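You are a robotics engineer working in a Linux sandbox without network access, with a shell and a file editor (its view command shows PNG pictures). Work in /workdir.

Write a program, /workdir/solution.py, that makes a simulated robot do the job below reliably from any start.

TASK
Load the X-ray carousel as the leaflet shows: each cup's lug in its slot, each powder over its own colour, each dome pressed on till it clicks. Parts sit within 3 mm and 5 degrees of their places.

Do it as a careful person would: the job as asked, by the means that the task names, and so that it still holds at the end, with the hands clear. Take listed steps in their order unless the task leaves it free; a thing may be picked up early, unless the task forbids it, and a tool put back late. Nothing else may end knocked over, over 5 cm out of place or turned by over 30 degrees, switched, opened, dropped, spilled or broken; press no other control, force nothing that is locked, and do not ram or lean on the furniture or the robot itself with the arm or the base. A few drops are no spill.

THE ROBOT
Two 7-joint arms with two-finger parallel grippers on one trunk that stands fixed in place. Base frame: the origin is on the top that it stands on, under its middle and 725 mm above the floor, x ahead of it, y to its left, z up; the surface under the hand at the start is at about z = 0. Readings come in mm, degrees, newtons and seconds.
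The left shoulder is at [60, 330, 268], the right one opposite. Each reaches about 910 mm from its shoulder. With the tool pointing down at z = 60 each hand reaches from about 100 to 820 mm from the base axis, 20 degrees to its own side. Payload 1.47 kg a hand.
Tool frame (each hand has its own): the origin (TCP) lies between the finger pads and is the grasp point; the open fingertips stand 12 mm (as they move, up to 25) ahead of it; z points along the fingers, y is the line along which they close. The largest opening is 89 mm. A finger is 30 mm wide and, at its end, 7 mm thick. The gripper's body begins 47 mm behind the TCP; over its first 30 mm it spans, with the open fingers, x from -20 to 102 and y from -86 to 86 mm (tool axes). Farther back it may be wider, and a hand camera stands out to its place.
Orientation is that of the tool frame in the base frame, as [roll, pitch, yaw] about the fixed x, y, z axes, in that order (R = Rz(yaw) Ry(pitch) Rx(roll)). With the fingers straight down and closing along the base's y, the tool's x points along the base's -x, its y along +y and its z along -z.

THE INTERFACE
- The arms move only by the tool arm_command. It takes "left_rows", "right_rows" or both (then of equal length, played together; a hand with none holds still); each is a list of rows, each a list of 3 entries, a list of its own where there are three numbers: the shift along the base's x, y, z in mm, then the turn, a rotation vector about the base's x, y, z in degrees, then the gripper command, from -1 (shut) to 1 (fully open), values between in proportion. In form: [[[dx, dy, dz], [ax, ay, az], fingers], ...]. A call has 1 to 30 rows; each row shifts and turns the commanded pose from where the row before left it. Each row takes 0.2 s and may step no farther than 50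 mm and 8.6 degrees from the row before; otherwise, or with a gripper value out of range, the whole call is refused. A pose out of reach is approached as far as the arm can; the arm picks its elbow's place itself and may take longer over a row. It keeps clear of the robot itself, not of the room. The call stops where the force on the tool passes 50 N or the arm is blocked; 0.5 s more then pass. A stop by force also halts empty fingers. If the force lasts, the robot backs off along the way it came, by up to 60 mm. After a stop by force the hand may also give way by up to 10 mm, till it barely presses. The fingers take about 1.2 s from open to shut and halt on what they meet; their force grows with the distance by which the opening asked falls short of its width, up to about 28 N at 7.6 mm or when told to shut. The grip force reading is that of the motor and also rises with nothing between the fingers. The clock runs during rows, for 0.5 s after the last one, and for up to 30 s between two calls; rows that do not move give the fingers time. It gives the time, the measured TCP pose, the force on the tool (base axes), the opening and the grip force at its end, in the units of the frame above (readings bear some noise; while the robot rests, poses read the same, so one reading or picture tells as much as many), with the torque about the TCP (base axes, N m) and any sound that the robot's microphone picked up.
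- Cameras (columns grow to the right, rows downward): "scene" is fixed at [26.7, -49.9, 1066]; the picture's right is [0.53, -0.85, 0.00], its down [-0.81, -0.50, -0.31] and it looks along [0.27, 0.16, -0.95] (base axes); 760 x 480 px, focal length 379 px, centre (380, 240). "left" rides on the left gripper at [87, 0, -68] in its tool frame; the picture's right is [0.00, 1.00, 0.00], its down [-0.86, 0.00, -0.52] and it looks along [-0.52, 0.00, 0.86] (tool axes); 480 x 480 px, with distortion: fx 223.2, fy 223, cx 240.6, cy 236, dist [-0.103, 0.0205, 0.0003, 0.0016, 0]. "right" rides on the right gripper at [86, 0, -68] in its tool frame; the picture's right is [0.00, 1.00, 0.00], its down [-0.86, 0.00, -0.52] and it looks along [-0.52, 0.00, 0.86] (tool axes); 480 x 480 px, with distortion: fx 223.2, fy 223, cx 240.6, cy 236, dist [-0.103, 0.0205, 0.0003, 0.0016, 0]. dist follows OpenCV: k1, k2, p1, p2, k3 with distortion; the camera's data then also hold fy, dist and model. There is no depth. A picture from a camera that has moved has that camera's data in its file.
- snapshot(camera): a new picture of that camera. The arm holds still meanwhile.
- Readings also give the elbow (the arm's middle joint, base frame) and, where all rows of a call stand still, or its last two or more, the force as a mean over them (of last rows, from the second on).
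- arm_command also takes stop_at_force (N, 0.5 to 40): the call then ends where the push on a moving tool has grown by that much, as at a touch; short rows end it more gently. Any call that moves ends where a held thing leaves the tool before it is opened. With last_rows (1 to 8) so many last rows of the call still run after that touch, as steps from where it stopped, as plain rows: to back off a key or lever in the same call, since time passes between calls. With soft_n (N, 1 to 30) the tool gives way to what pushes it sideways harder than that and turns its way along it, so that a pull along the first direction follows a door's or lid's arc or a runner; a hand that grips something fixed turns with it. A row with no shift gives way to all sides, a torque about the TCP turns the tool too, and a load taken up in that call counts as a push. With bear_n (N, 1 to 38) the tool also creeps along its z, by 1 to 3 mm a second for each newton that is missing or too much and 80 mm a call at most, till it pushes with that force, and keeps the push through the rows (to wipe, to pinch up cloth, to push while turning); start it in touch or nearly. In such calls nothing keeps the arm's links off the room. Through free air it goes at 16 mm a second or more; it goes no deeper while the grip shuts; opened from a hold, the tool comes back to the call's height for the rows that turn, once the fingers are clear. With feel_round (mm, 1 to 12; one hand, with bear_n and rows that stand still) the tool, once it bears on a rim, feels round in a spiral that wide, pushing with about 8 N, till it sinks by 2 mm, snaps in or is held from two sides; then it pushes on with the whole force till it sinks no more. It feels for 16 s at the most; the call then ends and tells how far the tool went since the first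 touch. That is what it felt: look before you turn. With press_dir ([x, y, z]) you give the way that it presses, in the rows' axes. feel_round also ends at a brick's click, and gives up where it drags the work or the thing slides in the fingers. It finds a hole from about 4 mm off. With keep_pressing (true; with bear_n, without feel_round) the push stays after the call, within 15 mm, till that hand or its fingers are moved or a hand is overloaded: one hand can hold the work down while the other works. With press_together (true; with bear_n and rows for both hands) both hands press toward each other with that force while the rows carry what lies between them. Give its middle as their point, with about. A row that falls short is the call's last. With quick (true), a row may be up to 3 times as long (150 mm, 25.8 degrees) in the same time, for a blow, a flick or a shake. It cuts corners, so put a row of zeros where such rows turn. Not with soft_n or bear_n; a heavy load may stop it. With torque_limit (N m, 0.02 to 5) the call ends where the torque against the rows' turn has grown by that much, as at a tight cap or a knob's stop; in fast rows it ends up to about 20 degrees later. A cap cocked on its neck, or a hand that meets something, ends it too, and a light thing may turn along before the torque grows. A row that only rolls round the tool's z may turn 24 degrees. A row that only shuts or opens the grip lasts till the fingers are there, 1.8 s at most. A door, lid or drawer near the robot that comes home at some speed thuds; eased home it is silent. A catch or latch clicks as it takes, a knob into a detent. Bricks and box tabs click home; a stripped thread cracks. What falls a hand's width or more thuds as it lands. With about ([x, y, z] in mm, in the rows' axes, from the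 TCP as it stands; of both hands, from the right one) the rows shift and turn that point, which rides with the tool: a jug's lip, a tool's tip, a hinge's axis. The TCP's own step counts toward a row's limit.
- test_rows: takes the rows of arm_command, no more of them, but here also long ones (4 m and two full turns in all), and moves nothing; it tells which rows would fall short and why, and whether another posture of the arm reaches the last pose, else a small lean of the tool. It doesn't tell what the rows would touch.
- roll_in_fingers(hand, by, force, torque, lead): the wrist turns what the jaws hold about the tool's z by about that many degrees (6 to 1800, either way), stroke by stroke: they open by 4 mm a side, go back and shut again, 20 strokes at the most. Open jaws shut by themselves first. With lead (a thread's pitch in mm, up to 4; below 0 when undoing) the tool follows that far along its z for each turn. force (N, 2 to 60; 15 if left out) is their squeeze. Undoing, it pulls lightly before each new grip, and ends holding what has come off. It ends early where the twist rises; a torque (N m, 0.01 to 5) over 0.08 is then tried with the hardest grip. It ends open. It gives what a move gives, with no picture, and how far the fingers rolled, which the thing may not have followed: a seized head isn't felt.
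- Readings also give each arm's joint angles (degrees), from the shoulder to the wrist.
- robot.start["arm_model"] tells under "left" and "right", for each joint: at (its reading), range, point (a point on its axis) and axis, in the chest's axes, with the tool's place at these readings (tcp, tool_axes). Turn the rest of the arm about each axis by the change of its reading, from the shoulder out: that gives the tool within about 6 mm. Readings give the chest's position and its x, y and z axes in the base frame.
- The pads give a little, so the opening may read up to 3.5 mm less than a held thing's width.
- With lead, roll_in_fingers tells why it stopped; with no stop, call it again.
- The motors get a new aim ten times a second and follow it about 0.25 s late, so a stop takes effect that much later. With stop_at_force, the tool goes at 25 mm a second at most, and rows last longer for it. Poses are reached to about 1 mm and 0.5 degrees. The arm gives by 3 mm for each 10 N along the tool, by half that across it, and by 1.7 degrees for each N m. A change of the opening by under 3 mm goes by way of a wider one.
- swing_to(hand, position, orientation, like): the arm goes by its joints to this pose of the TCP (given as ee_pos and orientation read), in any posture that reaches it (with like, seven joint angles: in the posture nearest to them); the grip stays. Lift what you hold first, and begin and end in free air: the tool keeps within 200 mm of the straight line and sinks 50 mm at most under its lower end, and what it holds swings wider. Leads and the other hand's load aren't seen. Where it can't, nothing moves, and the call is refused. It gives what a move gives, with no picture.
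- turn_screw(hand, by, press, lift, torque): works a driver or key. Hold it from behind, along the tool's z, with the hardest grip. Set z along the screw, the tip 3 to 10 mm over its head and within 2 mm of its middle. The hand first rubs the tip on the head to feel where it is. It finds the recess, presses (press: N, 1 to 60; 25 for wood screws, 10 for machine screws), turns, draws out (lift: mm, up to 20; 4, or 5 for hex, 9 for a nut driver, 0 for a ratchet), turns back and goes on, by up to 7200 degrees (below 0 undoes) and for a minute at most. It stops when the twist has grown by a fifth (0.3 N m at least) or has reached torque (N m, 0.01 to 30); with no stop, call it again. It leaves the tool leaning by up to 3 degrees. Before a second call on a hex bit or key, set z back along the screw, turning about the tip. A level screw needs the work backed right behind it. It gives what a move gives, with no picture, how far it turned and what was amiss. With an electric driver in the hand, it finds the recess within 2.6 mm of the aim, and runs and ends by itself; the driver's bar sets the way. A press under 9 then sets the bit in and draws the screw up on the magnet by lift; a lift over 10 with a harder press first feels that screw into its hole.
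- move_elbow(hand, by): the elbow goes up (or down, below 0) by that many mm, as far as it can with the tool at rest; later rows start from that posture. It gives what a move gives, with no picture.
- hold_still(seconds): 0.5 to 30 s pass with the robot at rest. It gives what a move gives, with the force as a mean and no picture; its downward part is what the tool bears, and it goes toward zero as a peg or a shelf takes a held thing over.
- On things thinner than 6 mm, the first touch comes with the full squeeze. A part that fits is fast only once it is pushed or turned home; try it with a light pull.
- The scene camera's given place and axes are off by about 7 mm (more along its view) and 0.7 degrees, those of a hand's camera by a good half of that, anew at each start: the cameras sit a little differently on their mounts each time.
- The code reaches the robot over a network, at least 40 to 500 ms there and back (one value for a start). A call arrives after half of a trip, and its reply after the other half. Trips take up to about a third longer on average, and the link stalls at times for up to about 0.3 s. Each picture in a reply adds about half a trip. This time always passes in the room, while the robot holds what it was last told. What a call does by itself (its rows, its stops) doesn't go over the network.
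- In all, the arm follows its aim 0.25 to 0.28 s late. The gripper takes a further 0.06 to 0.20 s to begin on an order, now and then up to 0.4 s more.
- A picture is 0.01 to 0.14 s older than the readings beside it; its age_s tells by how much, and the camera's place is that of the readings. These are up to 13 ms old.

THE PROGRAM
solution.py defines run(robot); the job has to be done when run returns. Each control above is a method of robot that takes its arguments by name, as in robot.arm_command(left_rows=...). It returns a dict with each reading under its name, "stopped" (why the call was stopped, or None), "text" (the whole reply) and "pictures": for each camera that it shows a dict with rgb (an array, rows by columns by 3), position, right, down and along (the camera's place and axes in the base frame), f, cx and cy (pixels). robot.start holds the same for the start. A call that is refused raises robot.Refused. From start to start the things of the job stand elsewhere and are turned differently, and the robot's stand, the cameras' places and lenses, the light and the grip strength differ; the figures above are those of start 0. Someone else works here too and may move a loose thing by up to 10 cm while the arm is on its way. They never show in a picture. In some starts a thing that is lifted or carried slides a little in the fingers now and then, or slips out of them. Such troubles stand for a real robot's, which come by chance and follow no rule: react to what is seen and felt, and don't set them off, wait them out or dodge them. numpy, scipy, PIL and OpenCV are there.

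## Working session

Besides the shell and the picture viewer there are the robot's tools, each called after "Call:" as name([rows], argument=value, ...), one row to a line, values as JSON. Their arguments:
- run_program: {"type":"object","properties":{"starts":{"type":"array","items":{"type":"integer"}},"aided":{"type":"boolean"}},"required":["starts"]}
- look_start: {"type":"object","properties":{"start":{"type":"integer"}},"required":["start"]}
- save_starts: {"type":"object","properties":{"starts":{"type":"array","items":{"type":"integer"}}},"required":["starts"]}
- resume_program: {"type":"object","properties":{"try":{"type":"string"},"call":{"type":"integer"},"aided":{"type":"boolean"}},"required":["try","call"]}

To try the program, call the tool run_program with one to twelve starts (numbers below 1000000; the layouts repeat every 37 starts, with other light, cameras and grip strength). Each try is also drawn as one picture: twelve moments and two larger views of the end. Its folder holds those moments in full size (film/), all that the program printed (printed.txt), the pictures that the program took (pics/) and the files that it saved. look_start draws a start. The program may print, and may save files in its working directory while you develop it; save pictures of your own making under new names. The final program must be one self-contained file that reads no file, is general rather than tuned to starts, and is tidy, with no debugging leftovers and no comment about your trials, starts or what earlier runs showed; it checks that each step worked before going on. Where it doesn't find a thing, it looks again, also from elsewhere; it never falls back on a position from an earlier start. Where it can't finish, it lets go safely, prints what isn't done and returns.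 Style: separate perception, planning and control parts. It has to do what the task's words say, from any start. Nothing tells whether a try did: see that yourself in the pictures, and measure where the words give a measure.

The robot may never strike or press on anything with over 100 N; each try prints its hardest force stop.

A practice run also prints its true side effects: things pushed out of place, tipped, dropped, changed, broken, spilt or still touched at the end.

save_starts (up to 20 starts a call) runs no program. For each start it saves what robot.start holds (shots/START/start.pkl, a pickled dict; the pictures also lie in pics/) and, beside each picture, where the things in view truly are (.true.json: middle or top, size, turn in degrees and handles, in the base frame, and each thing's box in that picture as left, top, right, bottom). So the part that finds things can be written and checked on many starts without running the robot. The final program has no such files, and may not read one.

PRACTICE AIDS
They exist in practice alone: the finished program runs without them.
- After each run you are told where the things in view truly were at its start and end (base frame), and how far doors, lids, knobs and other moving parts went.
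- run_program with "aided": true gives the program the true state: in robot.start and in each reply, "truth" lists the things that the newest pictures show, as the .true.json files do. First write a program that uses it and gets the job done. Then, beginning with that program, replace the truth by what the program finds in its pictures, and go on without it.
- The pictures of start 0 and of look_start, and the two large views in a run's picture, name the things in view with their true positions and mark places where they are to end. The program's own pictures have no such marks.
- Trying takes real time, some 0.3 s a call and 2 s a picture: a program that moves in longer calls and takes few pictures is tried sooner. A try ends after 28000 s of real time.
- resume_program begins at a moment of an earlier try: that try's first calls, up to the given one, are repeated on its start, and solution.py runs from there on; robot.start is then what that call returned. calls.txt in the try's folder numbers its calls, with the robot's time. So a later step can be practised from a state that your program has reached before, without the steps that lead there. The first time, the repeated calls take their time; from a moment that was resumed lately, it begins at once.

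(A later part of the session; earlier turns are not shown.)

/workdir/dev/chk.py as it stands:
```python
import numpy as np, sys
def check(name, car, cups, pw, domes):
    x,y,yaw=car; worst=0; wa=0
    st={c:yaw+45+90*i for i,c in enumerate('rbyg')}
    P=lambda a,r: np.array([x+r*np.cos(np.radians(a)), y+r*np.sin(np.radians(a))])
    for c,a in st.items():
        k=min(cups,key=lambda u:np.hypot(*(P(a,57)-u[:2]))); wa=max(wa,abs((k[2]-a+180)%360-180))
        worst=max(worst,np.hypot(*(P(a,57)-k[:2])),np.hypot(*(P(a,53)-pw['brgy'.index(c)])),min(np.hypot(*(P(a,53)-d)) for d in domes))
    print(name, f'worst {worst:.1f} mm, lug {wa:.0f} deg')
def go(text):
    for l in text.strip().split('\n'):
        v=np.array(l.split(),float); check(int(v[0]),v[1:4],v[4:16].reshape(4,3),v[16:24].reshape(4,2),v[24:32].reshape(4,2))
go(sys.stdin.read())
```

Call:
run_program(starts=[501,502,503,505,507,517,519,520,521,522,524,558])

```text
start 501: the program ran to its end; ended at 585 s after 303 calls; force stops 0; side effects: none; picture: runs/060_start501/film.png
truly, at the start (base frame, mm): sample carousel middle [178.0, 55.0, 19.0], turned -87.0 degrees; sample cup middle [249.0, 283.0, 11.0], turned -155.0 degrees; blue powder sample middle [228.0, -267.0, 7.0], turned 11.0 degrees; sample cup middle [430.0, 455.0, 11.0], turned 6.0 degrees; red powder sample middle [291.0, -104.0, 7.0], turned -102.0 degrees; sample cup middle [253.0, 378.0, 11.0], turned -161.0 degrees; green powder sample middle [145.0, -235.0, 7.0], turned 87.0 degrees; sample cup middle [510.0, 349.0, 11.0], turned 100.0 degrees; yellow powder sample middle [195.0, -152.0, 7.0], turned 145.0 degrees; sample dome middle [333.0, 445.0, 12.0], turned 105.0 degrees; sample dome middle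 [303.0, 192.0, 12.0], turned 65.0 degrees; sample dome middle [268.0, -346.0, 12.0], turned 61.0 degrees; sample dome middle [334.0, -243.0, 12.0], turned 158.0 degrees; leaflet middle [579.0, 48.0, 133.0], turned -86.0 degrees; box of nitrile gloves middle [650.0, 530.0, 33.0], turned -86.0 degrees
truly, at the end (base frame, mm): sample carousel middle [178.0, 54.0, 19.0], turned -87.0 degrees; sample cup middle [137.0, 92.0, 23.0], turned 138.0 degrees; blue powder sample middle [214.0, 94.0, 36.0], turned 28.0 degrees; sample cup middle [220.0, 16.0, 23.0], turned -42.0 degrees; red powder sample middle [217.0, 19.0, 36.0], turned -95.0 degrees; sample cup middle [140.0, 12.0, 23.0], turned -132.0 degrees; green powder sample middle [143.0, 15.0, 36.0], turned 94.0 degrees; sample cup middle [217.0, 97.0, 23.0], turned 48.0 degrees; yellow powder sample middle [139.0, 90.0, 36.0], turned 152.0 degrees; sample dome middle [214.0, 94.0, 40.0], turned 123.0 degrees; sample dome middle [143.0, 15.0, 40.0], turned 74.0 degrees; sample dome middle [139.0, 90.0, 40.0], turned 27.0 degrees; sample dome middle [217.0, 19.0, 40.0], turned 136.0 degrees
The carousel is loaded.

start 502: the program ran to its end; ended at 442 s after 264 calls; force stops 0; side effects: none; picture: runs/060_start502/film.png
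truly, at the start (base frame, mm): sample carousel middle [226.0, 35.0, 19.0], turned -89.0 degrees; sample cup middle [179.0, -135.0, 11.0], turned 155.0 degrees; blue powder sample middle [63.0, -99.0, 7.0], turned 179.0 degrees; sample cup middle [357.0, 476.0, 11.0], turned 174.0 degrees; red powder sample middle [374.0, 56.0, 7.0], turned -27.0 degrees; sample cup middle [278.0, 289.0, 11.0], turned -122.0 degrees; green powder sample middle [229.0, -358.0, 7.0], turned 111.0 degrees; sample cup middle [71.0, 142.0, 11.0], turned 179.0 degrees; yellow powder sample middle [280.0, -174.0, 7.0], turned -143.0 degrees; sample dome middle [205.0, 475.0, 12.0], turned -46.0 degrees; sample dome middle [258.0, 201.0, 12.0], turned -125.0 degrees; sample dome middle [225.0, -275.0, 12.0], turned 178.0 degrees; sample dome middle [301.0, -303.0, 12.0], turned 19.0 degrees; leaflet middle [528.0, 39.0, 133.0], turned -84.0 degrees; box of nitrile gloves middle [600.0, 480.0, 33.0], turned -86.0 degrees
truly, at the end (base frame, mm): sample carousel middle [226.0, 35.0, 19.0], turned -90.0 degrees; sample cup middle [185.0, 75.0, 23.0], turned 136.0 degrees; blue powder sample middle [264.0, 73.0, 36.0], turned -176.0 degrees; sample cup middle [266.0, 76.0, 23.0], turned 45.0 degrees; red powder sample middle [264.0, -2.0, 36.0], turned -42.0 degrees; sample cup middle [186.0, -5.0, 23.0], turned -135.0 degrees; green powder sample middle [189.0, -2.0, 36.0], turned 135.0 degrees; sample cup middle [267.0, -4.0, 23.0], turned -44.0 degrees; yellow powder sample middle [187.0, 73.0, 36.0], turned -157.0 degrees; sample dome middle [188.0, 73.0, 40.0], turned -60.0 degrees; sample dome middle [263.0, 73.0, 40.0], turned -120.0 degrees; sample dome middle [188.0, -2.0,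 40.0], turned -178.0 degrees; sample dome middle [264.0, -2.0, 40.0], turned 24.0 degrees; box of nitrile gloves middle [600.0, 480.0, 33.0], turned -86.0 degrees
Setback: the left hand did not get hold of the cup.
The carousel is loaded.

start 503: the program ran to its end; ended at 445 s after 272 calls; force stops 0; side effects: none; picture: runs/060_start503/film.png
truly, at the start (base frame, mm): sample carousel middle [331.0, 197.0, 19.0], turned -58.0 degrees; sample cup middle [413.0, 464.0, 11.0], turned 109.0 degrees; blue powder sample middle [107.0, 139.0, 7.0], turned 140.0 degrees; sample cup middle [554.0, 348.0, 11.0], turned -122.0 degrees; red powder sample middle [315.0, -220.0, 7.0], turned 89.0 degrees; sample cup middle [494.0, 294.0, 11.0], turned -122.0 degrees; green powder sample middle [269.0, -163.0, 7.0], turned 34.0 degrees; sample cup middle [523.0, 546.0, 11.0], turned -176.0 degrees; yellow powder sample middle [352.0, 5.0, 7.0], turned -53.0 degrees; sample dome middle [820.0, 464.0, 12.0], turned 173.0 degrees; sample dome middle [660.0, 415.0, 12.0], turned 74.0 degrees; sample dome middle [32.0, 93.0, 12.0], turned -78.0 degrees; sample dome middle [256.0, 9.0, 12.0], turned -127.0 degrees; leaflet middle [609.0, 65.0, 133.0], turned -135.0 degrees
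truly, at the end (base frame, mm): sample carousel middle [330.0, 196.0, 19.0], turned -58.0 degrees; sample cup middle [343.0, 252.0, 23.0], turned 77.0 degrees; blue powder sample middle [342.0, 248.0, 36.0], turned 146.0 degrees; sample cup middle [385.0, 183.0, 23.0], turned -13.0 degrees; red powder sample middle [382.0, 184.0, 36.0], turned 117.0 degrees; sample cup middle [319.0, 140.0, 23.0], turned -102.0 degrees; green powder sample middle [320.0, 144.0, 36.0], turned 51.0 degrees; sample cup middle [275.0, 209.0, 23.0], turned 168.0 degrees; yellow powder sample middle [278.0, 207.0, 36.0], turned -56.0 degrees; sample dome middle [342.0, 248.0, 40.0], turned -179.0 degrees; sample dome middle [382.0, 184.0, 40.0], turned 71.0 degrees; sample dome middle [279.0, 208.0, 40.0], turned -91.0 degrees; sample dome middle [319.0, 144.0, 40.0], turned -119.0 degrees
The carousel is loaded.

start 505: the program ran to its end; ended at 468 s after 276 calls; force stops 0; side effects: none; picture: runs/060_start505/film.png
truly, at the start (base frame, mm): sample carousel middle [269.0, 257.0, 19.0], turned -90.0 degrees; sample cup middle [53.0, 450.0, 11.0], turned 1.0 degrees; blue powder sample middle [332.0, 120.0, 7.0], turned -8.0 degrees; sample cup middle [110.0, 626.0, 11.0], turned 89.0 degrees; red powder sample middle [259.0, 43.0, 7.0], turned 89.0 degrees; sample cup middle [349.0, 421.0, 11.0], turned -23.0 degrees; green powder sample middle [298.0, -44.0, 7.0], turned -21.0 degrees; sample cup middle [291.0, 502.0, 11.0], turned 155.0 degrees; yellow powder sample middle [364.0, -66.0, 7.0], turned -139.0 degrees; sample dome middle [211.0, 401.0, 12.0], turned 96.0 degrees; sample dome middle [413.0, 573.0, 12.0], turned -159.0 degrees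; sample dome middle [441.0, -135.0, 12.0], turned -174.0 degrees; sample dome middle [239.0, -156.0, 12.0], turned -56.0 degrees; leaflet middle [550.0, 227.0, 133.0], turned -84.0 degrees
truly, at the end (base frame, mm): sample carousel middle [269.0, 258.0, 19.0], turned -90.0 degrees; sample cup middle [228.0, 219.0, 23.0], turned -136.0 degrees; blue powder sample middle [307.0, 295.0, 36.0], turned -2.0 degrees; sample cup middle [310.0, 298.0, 23.0], turned 44.0 degrees; red powder sample middle [306.0, 221.0, 36.0], turned 95.0 degrees; sample cup middle [308.0, 218.0, 23.0], turned -46.0 degrees; green powder sample middle [231.0, 222.0, 36.0], turned -14.0 degrees; sample cup middle [229.0, 298.0, 23.0], turned 134.0 degrees; yellow powder sample middle [232.0, 296.0, 36.0], turned -134.0 degrees; sample dome middle [232.0, 296.0, 40.0], turned 91.0 degrees; sample dome middle [307.0, 295.0, 40.0], turned -164.0 degrees; sample dome middle [305.0, 221.0, 40.0], turned -179.0 degrees; sample dome middle [231.0, 221.0, 40.0], turned -71.0 degrees
Setback: a cup is not where it was seen.
Setback: a cup is not where it was seen.
Setback: the left hand did not get hold of the red powder.
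The carousel is loaded.

start 507: the program ran to its end; ended at 528 s after 332 calls; force stops 0; side effects: none; picture: runs/060_start507/film.png
truly, at the start (base frame, mm): sample carousel middle [239.0, -269.0, 19.0], turned 101.0 degrees; sample cup middle [227.0, -77.0, 11.0], turned -74.0 degrees; blue powder sample middle [191.0, -506.0, 7.0], turned 156.0 degrees; sample cup middle [470.0, 96.0, 11.0], turned 87.0 degrees; red powder sample middle [59.0, -712.0, 7.0], turned 68.0 degrees; sample cup middle [101.0, 167.0, 11.0], turned 155.0 degrees; green powder sample middle [346.0, -487.0, 7.0], turned 70.0 degrees; sample cup middle [80.0, -138.0, 11.0], turned -94.0 degrees; yellow powder sample middle [74.0, -582.0, 7.0], turned 147.0 degrees; sample dome middle [156.0, -40.0, 12.0], turned 79.0 degrees; sample dome middle [298.0, -76.0, 12.0], turned -8.0 degrees; sample dome middle [255.0, -565.0, 12.0], turned -157.0 degrees; sample dome middle [275.0, -444.0, 12.0], turned -10.0 degrees; leaflet middle [485.0, -295.0, 133.0], turned -89.0 degrees; box of nitrile gloves middle [600.0, 180.0, 33.0], turned -86.0 degrees
truly, at the end (base frame, mm): sample carousel middle [239.0, -269.0, 19.0], turned 101.0 degrees; sample cup middle [286.0, -301.0, 23.0], turned -35.0 degrees; blue powder sample middle [208.0, -313.0, 36.0], turned 161.0 degrees; sample cup middle [271.0, -222.0, 23.0], turned 56.0 degrees; red powder sample middle [195.0, -240.0, 36.0], turned 124.0 degrees; sample cup middle [206.0, -316.0, 23.0], turned -125.0 degrees; green powder sample middle [269.0, -225.0, 36.0], turned 85.0 degrees; sample cup middle [192.0, -237.0, 23.0], turned 146.0 degrees; yellow powder sample middle [282.0, -299.0, 36.0],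 turned 138.0 degrees; sample dome middle [195.0, -239.0, 40.0], turned 85.0 degrees; sample dome middle [269.0, -225.0, 40.0], turned -13.0 degrees; sample dome middle [208.0, -313.0, 40.0], turned -162.0 degrees; sample dome middle [282.0, -299.0, 40.0], turned -14.0 degrees; box of nitrile gloves middle [600.0, 180.0, 33.0], turned -86.0 degrees
Setback: stopped in row 5 (left hand): the held thing left the tool.
Setback: stopped in row 1 (right hand): the held thing left the tool.
The carousel is loaded.

start 517: the program ran to its end; ended at 502 s after 302 calls; force stops 0; side effects: none; picture: runs/060_start517/film.png
truly, at the start (base frame, mm): sample carousel middle [210.0, 94.0, 19.0], turned 0.0 degrees; sample cup middle [279.0, 259.0, 11.0], turned 41.0 degrees; blue powder sample middle [257.0, -96.0, 7.0], turned -8.0 degrees; sample cup middle [280.0, 436.0, 11.0], turned 115.0 degrees; red powder sample middle [92.0, -35.0, 7.0], turned 107.0 degrees; sample cup middle [-21.0, 202.0, 11.0], turned -30.0 degrees; green powder sample middle [376.0, 28.0, 7.0], turned 137.0 degrees; sample cup middle [162.0, 558.0, 11.0], turned 7.0 degrees; yellow powder sample middle [61.0, 72.0, 7.0], turned -151.0 degrees; sample dome middle [279.0, 571.0, 12.0], turned -21.0 degrees; sample dome middle [398.0, 478.0, 12.0], turned -12.0 degrees; sample dome middle [207.0, -186.0, 12.0], turned -163.0 degrees; sample dome middle [435.0, -238.0, 12.0], turned -100.0 degrees; leaflet middle [574.0, 132.0, 133.0], turned -82.0 degrees; box of nitrile gloves middle [650.0, 580.0, 33.0], turned -86.0 degrees
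truly, at the end (base frame, mm): sample carousel middle [210.0, 95.0, 19.0], turned 0.0 degrees; sample cup middle [250.0, 134.0, 23.0], turned 44.0 degrees; blue powder sample middle [172.0, 132.0, 36.0], turned -3.0 degrees; sample cup middle [170.0, 135.0, 23.0], turned 136.0 degrees; red powder sample middle [248.0, 131.0, 36.0], turned 101.0 degrees; sample cup middle [170.0, 54.0, 23.0], turned -134.0 degrees; green powder sample middle [248.0, 58.0, 36.0], turned 141.0 degrees; sample cup middle [251.0, 55.0, 23.0], turned -45.0 degrees; yellow powder sample middle [173.0, 57.0, 36.0], turned -136.0 degrees; sample dome middle [248.0, 58.0, 40.0], turned -37.0 degrees; sample dome middle [247.0, 132.0, 40.0], turned -5.0 degrees; sample dome middle [172.0, 132.0, 40.0], turned 177.0 degrees; sample dome middle [172.0, 57.0, 40.0], turned -96.0 degrees
Setback: stopped in row 6 (left hand): the held thing left the tool.
Setback: stopped in row 8 (left hand): the held thing left the tool.
The carousel is loaded.

start 519: the program ran to its end; ended at 496 s after 287 calls; force stops 0; side effects: none; picture: runs/060_start519/film.png
truly, at the start (base frame, mm): sample carousel middle [242.0, 100.0, 19.0], turned 59.0 degrees; sample cup middle [67.0, 223.0, 11.0], turned 35.0 degrees; blue powder sample middle [264.0, -120.0, 7.0], turned 128.0 degrees; sample cup middle [357.0, 344.0, 11.0], turned -125.0 degrees; red powder sample middle [327.0, -189.0, 7.0], turned 123.0 degrees; sample cup middle [439.0, 244.0, 11.0], turned 14.0 degrees; green powder sample middle [95.0, -167.0, 7.0], turned -109.0 degrees; sample cup middle [454.0, 595.0, 11.0], turned 142.0 degrees; yellow powder sample middle [418.0, -49.0, 7.0], turned 162.0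 degrees; sample dome middle [485.0, 451.0, 12.0], turned 157.0 degrees; sample dome middle [291.0, 505.0, 12.0], turned -78.0 degrees; sample dome middle [247.0, -253.0, 12.0], turned -113.0 degrees; sample dome middle [549.0, -281.0, 12.0], turned 152.0 degrees; leaflet middle [597.0, 86.0, 133.0], turned -94.0 degrees
truly, at the end (base frame, mm): sample carousel middle [242.0, 100.0, 19.0], turned 59.0 degrees; sample cup middle [229.0, 155.0, 23.0], turned 104.0 degrees; blue powder sample middle [191.0, 87.0, 36.0], turned 122.0 degrees; sample cup middle [256.0, 45.0, 23.0], turned -76.0 degrees; red powder sample middle [229.0, 152.0, 36.0], turned 117.0 degrees; sample cup middle [297.0, 114.0, 23.0], turned 14.0 degrees; green powder sample middle [294.0, 113.0, 36.0], turned -105.0 degrees; sample cup middle [188.0, 86.0, 23.0], turned -167.0 degrees; yellow powder sample middle [255.0, 48.0, 36.0], turned 146.0 degrees; sample dome middle [294.0, 113.0, 40.0], turned 151.0 degrees; sample dome middle [230.0, 152.0, 40.0], turned -84.0 degrees; sample dome middle [192.0, 87.0, 40.0], turned -119.0 degrees; sample dome middle [255.0, 48.0, 40.0], turned 136.0 degrees
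The carousel is loaded.

start 520: the program ran to its end; ended at 636 s after 365 calls; force stops 0; side effects: none; picture: runs/060_start520/film.png
truly, at the start (base frame, mm): sample carousel middle [304.0, -71.0, 19.0], turned -79.0 degrees; sample cup middle [105.0, -171.0, 11.0], turned 88.0 degrees; blue powder sample middle [361.0, -306.0, 7.0], turned -167.0 degrees; sample cup middle [183.0, 415.0, 11.0], turned -167.0 degrees; red powder sample middle [242.0, -409.0, 7.0], turned -93.0 degrees; sample cup middle [189.0, 297.0, 11.0], turned 166.0 degrees; green powder sample middle [256.0, -338.0, 7.0], turned -25.0 degrees; sample cup middle [230.0, 85.0, 11.0], turned 64.0 degrees; yellow powder sample middle [78.0, -37.0, 7.0], turned -7.0 degrees; sample dome middle [338.0, 217.0, 12.0], turned -88.0 degrees; sample dome middle [519.0, 263.0, 12.0], turned 27.0 degrees; sample dome middle [340.0, -388.0, 12.0], turned -163.0 degrees; sample dome middle [245.0, -230.0, 12.0], turned -125.0 degrees; leaflet middle [583.0, -92.0, 133.0], turned -85.0 degrees; box of nitrile gloves middle [650.0, 430.0, 33.0], turned -86.0 degrees
truly, at the end (base frame, mm): sample carousel middle [304.0, -71.0, 19.0], turned -79.0 degrees; sample cup middle [256.0, -39.0, 23.0], turned 146.0 degrees; blue powder sample middle [333.0, -27.0, 36.0], turned 135.0 degrees; sample cup middle [351.0, -103.0, 23.0], turned -34.0 degrees; red powder sample middle [347.0, -101.0, 36.0], turned -106.0 degrees; sample cup middle [272.0, -119.0, 23.0], turned -124.0 degrees; green powder sample middle [274.0, -116.0, 36.0], turned -19.0 degrees; sample cup middle [335.0, -24.0, 23.0], turned 57.0 degrees; yellow powder sample middle [259.0, -41.0, 36.0],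 turned 15.0 degrees; sample dome middle [333.0, -27.0, 40.0], turned -82.0 degrees; sample dome middle [260.0, -41.0, 40.0], turned 13.0 degrees; sample dome middle [274.0, -116.0, 40.0], turned -156.0 degrees; sample dome middle [348.0, -101.0, 40.0], turned -128.0 degrees; box of nitrile gloves middle [650.0, 430.0, 33.0], turned -86.0 degrees
Setback: stopped in row 5 (left hand): the held thing left the tool.
Setback: a cup is not where it was seen.
Setback: stopped in row 9 (left hand): the held thing left the tool.
The carousel is loaded.

start 521: the program ran to its end; ended at 556 s after 275 calls; force stops 0; side effects: none; picture: runs/060_start521/film.png
truly, at the start (base frame, mm): sample carousel middle [269.0, -117.0, 19.0], turned -91.0 degrees; sample cup middle [124.0, 19.0, 11.0], turned -93.0 degrees; blue powder sample middle [388.0, -346.0, 7.0], turned 64.0 degrees; sample cup middle [94.0, 111.0, 11.0], turned 107.0 degrees; sample cup middle [225.0, 61.0, 11.0], turned 118.0 degrees; green powder sample middle [299.0, -401.0, 7.0], turned 122.0 degrees; sample cup middle [375.0, 176.0, 11.0], turned 37.0 degrees; yellow powder sample middle [268.0, -546.0, 7.0], turned 17.0 degrees; sample dome middle [455.0, 346.0, 12.0], turned 107.0 degrees; sample dome middle [353.0, 322.0, 12.0], turned 170.0 degrees; sample dome middle [187.0, -293.0, 12.0], turned -101.0 degrees; sample dome middle [467.0, -183.0, 12.0], turned 180.0 degrees; leaflet middle [628.0, -31.0, 133.0], turned -87.0 degrees; box of nitrile gloves middle [700.0, 380.0, 33.0], turned -86.0 degrees
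truly, at the end (base frame, mm): sample carousel middle [269.0, -117.0, 19.0], turned -91.0 degrees; sample cup middle [228.0, -157.0, 23.0], turned -136.0 degrees; blue powder sample middle [306.0, -80.0, 36.0], turned 79.0 degrees; sample cup middle [229.0, -77.0, 23.0], turned 134.0 degrees; red powder sample middle [305.0, -155.0, 36.0], turned -6.0 degrees; sample cup middle [309.0, -78.0, 23.0], turned 45.0 degrees; green powder sample middle [231.0, -155.0, 36.0], turned 135.0 degrees; sample cup middle [308.0, -158.0, 23.0], turned -47.0 degrees; yellow powder sample middle [232.0, -80.0, 36.0], turned 31.0 degrees; sample dome middle [306.0, -81.0, 40.0], turned 101.0 degrees; sample dome middle [232.0, -79.0, 40.0], turned 165.0 degrees; sample dome middle [231.0, -155.0, 40.0], turned -97.0 degrees; sample dome middle [305.0, -155.0, 40.0], turned -176.0 degrees
The carousel is loaded.

start 522: the program ran to its end; ended at 475 s after 258 calls; force stops 0; side effects: none; picture: runs/060_start522/film.png
truly, at the start (base frame, mm): sample carousel middle [468.0, -240.0, 19.0], turned -144.0 degrees; sample cup middle [299.0, -160.0, 11.0], turned 6.0 degrees; blue powder sample middle [637.0, -409.0, 7.0], turned 45.0 degrees; sample cup middle [231.0, -203.0, 11.0], turned -54.0 degrees; red powder sample middle [584.0, -431.0, 7.0], turned 46.0 degrees; sample cup middle [116.0, 221.0, 11.0], turned 49.0 degrees; green powder sample middle [360.0, -533.0, 7.0], turned 69.0 degrees; yellow powder sample middle [569.0, -339.0, 7.0], turned -121.0 degrees; sample dome middle [252.0, 20.0, 12.0], turned -17.0 degrees; sample dome middle [235.0, -98.0, 12.0], turned -75.0 degrees; sample dome middle [612.0, -535.0, 12.0], turned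 6.0 degrees; sample dome middle [365.0, -428.0, 12.0], turned 179.0 degrees; leaflet middle [594.0, 0.0, 133.0], turned -44.0 degrees
truly, at the end (base frame, mm): sample carousel middle [467.0, -240.0, 19.0], turned -145.0 degrees; sample cup middle [477.0, -184.0, 23.0], turned 81.0 degrees; blue powder sample middle [520.0, -248.0, 36.0], turned 45.0 degrees; sample cup middle [523.0, -249.0, 23.0], turned -9.0 degrees; red powder sample middle [458.0, -292.0, 36.0], turned 47.0 degrees; sample cup middle [457.0, -296.0, 23.0], turned -99.0 degrees; green powder sample middle [415.0, -231.0, 36.0], turned 69.0 degrees; sample cup middle [411.0, -231.0, 23.0], turned 172.0 degrees; yellow powder sample middle [476.0, -187.0, 36.0], turned -111.0 degrees; sample dome middle [458.0, -292.0, 40.0], turned -27.0 degrees; sample dome middle [476.0, -187.0, 40.0], turned -65.0 degrees; sample dome middle [520.0, -248.0, 40.0], turned 6.0 degrees; sample dome middle [414.0, -231.0, 40.0], turned 179.0 degrees; box of nitrile gloves middle [297.0, 410.0, 33.0], turned -41.0 degrees; leaflet middle [594.0, 0.0, 133.0], turned -44.0 degrees
Setback: a cup is not where it was seen.
The carousel is loaded.

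start 524: the program ran to its end; ended at 408 s after 245 calls; force stops 0; side effects: none; picture: runs/060_start524/film.png
truly, at the start (base frame, mm): sample carousel middle [338.0, 237.0, 19.0], turned -102.0 degrees; sample cup middle [305.0, 442.0, 11.0], turned -4.0 degrees; blue powder sample middle [161.0, 326.0, 7.0], turned 89.0 degrees; sample cup middle [503.0, 475.0, 11.0], turned -58.0 degrees; red powder sample middle [97.0, -16.0, 7.0], turned -162.0 degrees; sample cup middle [394.0, 396.0, 11.0], turned -24.0 degrees; green powder sample middle [147.0, 169.0, 7.0], turned 65.0 degrees; sample cup middle [280.0, 545.0, 11.0], turned -103.0 degrees; yellow powder sample middle [336.0, 38.0, 7.0], turned 36.0 degrees; sample dome middle [209.0, 417.0, 12.0], turned -58.0 degrees; sample dome middle [338.0, 685.0, 12.0], turned -3.0 degrees; sample dome middle [442.0, -80.0, 12.0], turned -128.0 degrees; sample dome middle [267.0, -145.0, 12.0], turned 179.0 degrees; leaflet middle [591.0, 190.0, 133.0], turned -97.0 degrees
truly, at the end (base frame, mm): sample carousel middle [338.0, 237.0, 19.0], turned -103.0 degrees; sample cup middle [385.0, 267.0, 23.0], turned 32.0 degrees; blue powder sample middle [382.0, 265.0, 36.0], turned 91.0 degrees; sample cup middle [289.0, 207.0, 23.0], turned -148.0 degrees; red powder sample middle [366.0, 192.0, 36.0], turned -170.0 degrees; sample cup middle [368.0, 189.0, 23.0], turned -58.0 degrees; green powder sample middle [292.0, 209.0, 36.0], turned 67.0 degrees; sample cup middle [307.0, 285.0, 23.0], turned 122.0 degrees; yellow powder sample middle [309.0, 282.0, 36.0], turned 19.0 degrees; sample dome middle [309.0, 282.0, 40.0], turned -66.0 degrees; sample dome middle [382.0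, 265.0, 40.0], turned -11.0 degrees; sample dome middle [366.0, 192.0, 40.0], turned -136.0 degrees; sample dome middle [292.0, 209.0, 40.0], turned -169.0 degrees
The carousel is loaded.

start 558: the program ran to its end; ended at 474 s after 274 calls; force stops 0; side effects: none; picture: runs/060_start558/film.png
truly, at the start (base frame, mm): sample carousel middle [269.0, -117.0, 19.0], turned -91.0 degrees; sample cup middle [124.0, 19.0, 11.0], turned -93.0 degrees; blue powder sample middle [388.0, -346.0, 7.0], turned 64.0 degrees; sample cup middle [94.0, 111.0, 11.0], turned 107.0 degrees; sample cup middle [225.0, 61.0, 11.0], turned 118.0 degrees; green powder sample middle [299.0, -401.0, 7.0], turned 122.0 degrees; sample cup middle [375.0, 176.0, 11.0], turned 37.0 degrees; yellow powder sample middle [268.0, -546.0, 7.0], turned 17.0 degrees; sample dome middle [455.0, 346.0, 12.0], turned 107.0 degrees; sample dome middle [353.0, 322.0, 12.0], turned 170.0 degrees; sample dome middle [187.0, -293.0, 12.0], turned -101.0 degrees; sample dome middle [467.0, -183.0, 12.0], turned 180.0 degrees; leaflet middle [628.0, -31.0, 133.0], turned -87.0 degrees
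truly, at the end (base frame, mm): sample carousel middle [269.0, -117.0, 19.0], turned -91.0 degrees; sample cup middle [228.0, -156.0, 23.0], turned -136.0 degrees; blue powder sample middle [307.0, -81.0, 36.0], turned 78.0 degrees; sample cup middle [230.0, -76.0, 23.0], turned 134.0 degrees; red powder sample middle [306.0, -155.0, 36.0], turned -7.0 degrees; sample cup middle [309.0, -78.0, 23.0], turned 44.0 degrees; green powder sample middle [231.0, -153.0, 36.0], turned 136.0 degrees; sample cup middle [309.0, -158.0, 23.0], turned -47.0 degrees; yellow powder sample middle [232.0, -78.0, 36.0], turned 31.0 degrees; sample dome middle [307.0, -81.0, 40.0], turned 101.0 degrees; sample dome middle [232.0, -78.0, 40.0], turned 164.0 degrees; sample dome middle [231.0, -154.0, 40.0], turned -97.0 degrees; sample dome middle [306.0, -155.0, 40.0], turned -167.0 degrees
Setback: the right hand has no free way.
The carousel is loaded.
```

```bash
cd /workdir && python3 dev/chk.py <<'EOF'
501 178 54 -87 137 92 138 220 16 -42 140 12 -132 217 97 48 214 94 217 19 143 15 139 90 214 94 143 15 139 90 217 19
502 226 35 -90 185 75 136 266 76 45 186 -5 -135 267 -4 -44 264 73 264 -2 189 -2 187 73 188 73 263 73 188 -2 264 -2
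503 330 196 -58 343 252 77 385 183 -13 319 140 -102 275 209 168 342 248 382 184 320 144 278 207 342 248 382 184 279 208 319 144
505 269 258 -90 228 219 -136 310 298 44 308 218 -46 229 298 134 307 295 306 221 231 222 232 296 232 296 307 295 305 221 231 221
507 239 -269 101 286 -301 -35 271 -222 56 206 -316 -125 192 -237 146 208 -313 195 -240 269 -225 282 -299 195 -239 269 -225 208 -313 282 -299
517 210 95 0 250 134 44 170 135 136 170 54 -134 251 55 -45 172 132 248 131 248 58 173 57 248 58 247 132 172 132 172 57
519 242 100 59 229 155 104 256 45 -76 297 114 14 188 86 -167 191 87 229 152 294 113 255 48 294 113 230 152 192 87 255 48
520 304 -71 -79 256 -39 146 351 -103 -34 272 -119 -124 335 -24 57 333 -27 347 -101 274 -116 259 -41 333 -27 260 -41 274 -116 348 -101
521 269 -117 -91 228 -157 -136 229 -77 134 309 -78 45 308 -158 -47 306 -80 305 -155 231 -155 232 -80 306 -81 232 -79 231 -155 305 -155
522 467 -240 -145 477 -184 81 523 -249 -9 457 -296 -99 411 -231 172 520 -248 458 -292 415 -231 476 -187 458 -292 476 -187 520 -248 414 -231
524 338 237 -103 385 267 32 289 207 -148 368 189 -58 307 285 122 382 265 366 192 292 209 309 282 309 282 382 265 366 192 292 209
558 269 -117 -91 228 -156 -136 230 -76 134 309 -78 44 309 -158 -47 307 -81 306 -155 231 -153 232 -78 307 -81 232 -78 231 -154 306 -155
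EOF
echo "slips: $(cat runs/059_*/printed.txt runs/060_*/printed.txt | grep -cE 'left the tool|slipped') in $(grep -lE 'left the tool|slipped' runs/059_*/printed.txt runs/060_*/printed.txt | wc -l) tries"
echo "missed grips: $(cat runs/059_*/printed.txt runs/060_*/printed.txt | grep -c 'did not get hold')"
cat runs/059_*/printed.txt runs/060_*/printed.txt | sed -E 's/row [0-9]+//; s/left hand|right hand/hand/' | sort | uniq -c
md5sum solution.py runs/060_start558/solution.py runs/059_start489/solution.py; grep -cE "truth|open\(|pickle|imwrite|hook" solution.py
python3 -c "
import cv2,glob,numpy as np
ims=[cv2.resize(cv2.imread(sorted(glob.glob(f'runs/060_start{s}/pics/*.png'))[-1])[60:340,100:380],(400,400)) for s in (507,520,558)]
cv2.imwrite('m.png',np.hstack(ims))"
```

```text
501 worst 1.4 mm, lug 0 deg
502 worst 1.6 mm, lug 1 deg
503 worst 2.0 mm, lug 1 deg
505 worst 1.6 mm, lug 1 deg
507 worst 1.4 mm, lug 1 deg
517 worst 1.6 mm, lug 1 deg
519 worst 1.4 mm, lug 1 deg
520 worst 1.1 mm, lug 1 deg
521 worst 1.4 mm, lug 1 deg
522 worst 1.4 mm, lug 2 deg
524 worst 1.4 mm, lug 0 deg
558 worst 1.2 mm, lug 1 deg
slips: 12 in 6 tries
missed grips: 5
     13 Setback: a cup is not where it was seen.
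      1 Setback: a yellow powder is not where it was seen.
     11 Setback: stopped in  (hand): the held thing left the tool.
      1 Setback: the cup slipped.
      4 Setback: the hand did not get hold of the cup.
      1 Setback: the hand did not get hold of the red powder.
      1 Setback: the hand has no free way.
     24 The carousel is loaded.
2e6dbf19e592a62412f3e70fe4f4b124  solution.py
2e6dbf19e592a62412f3e70fe4f4b124  runs/060_start558/solution.py
2e6dbf19e592a62412f3e70fe4f4b124  runs/059_start489/solution.py
0
```

View /workdir/m.png

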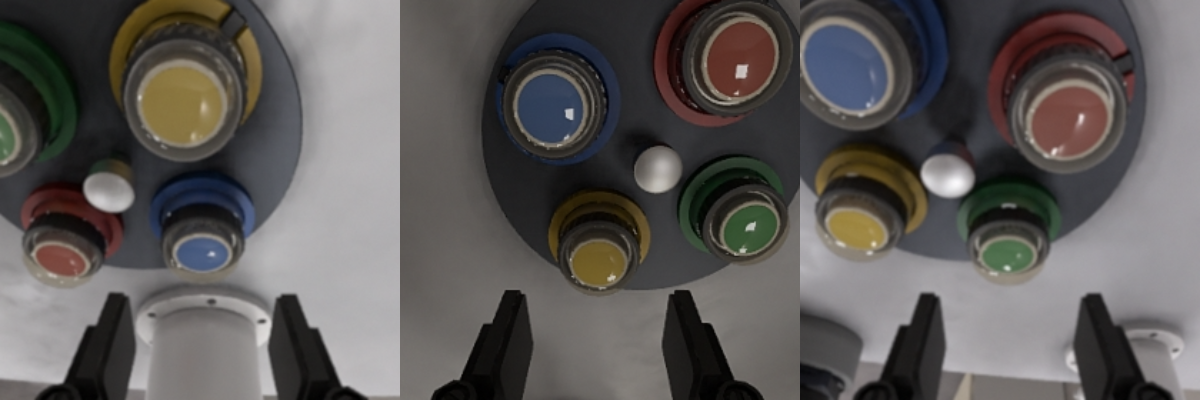

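```bash
cd /workdir && for f in $(grep -L "carousel is loaded" runs/021_*/printed.txt runs/033_*/printed.txt runs/037_*/printed.txt runs/038_*/printed.txt); do echo == $f; sed -E 's/row [0-9]+//' $f | uniq -c | cut -c1-150 | head -8; tail -1 $f | cut -c1-150; done; md5sum solution.py
```

```text
== runs/021_start211/printed.txt
      1 Setback: the cup slipped.
      1 Setback: stopped in  (left hand): the held thing left the tool.
      3 Setback: the left hand has no free way.
      1 Setback: the left hand fell short.
     20 Setback: the left hand has no free way.
      1 Stopping: not every cup could be put in its place.
      1 Not done: the powder at red, the dome at red, the cup at blue, the powder at blue, the dome at blue, the powder at yellow, the dome at yellow,
Not done: the powder at red, the dome at red, the cup at blue, the powder at blue, the dome at blue, the powder at yellow, the dome at yellow, the pow
== runs/033_start361/printed.txt
      1 Setback: the dome no longer sits well in the fingers.
      1 Stopping: not every dome could be put in its place.
      1 Not done: the dome at red.
Not done: the dome at red.
== runs/038_start400/printed.txt
     27 Setback: a cup is not where it was seen.
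      1 Stopping: not every cup could be put in its place.
      1 Not done: the powder at red, the dome at red, the cup at blue, the powder at blue, the dome at blue, the powder at yellow, the dome at yellow,
Not done: the powder at red, the dome at red, the cup at blue, the powder at blue, the dome at blue, the powder at yellow, the dome at yellow, the pow
2e6dbf19e592a62412f3e70fe4f4b124  solution.py
```

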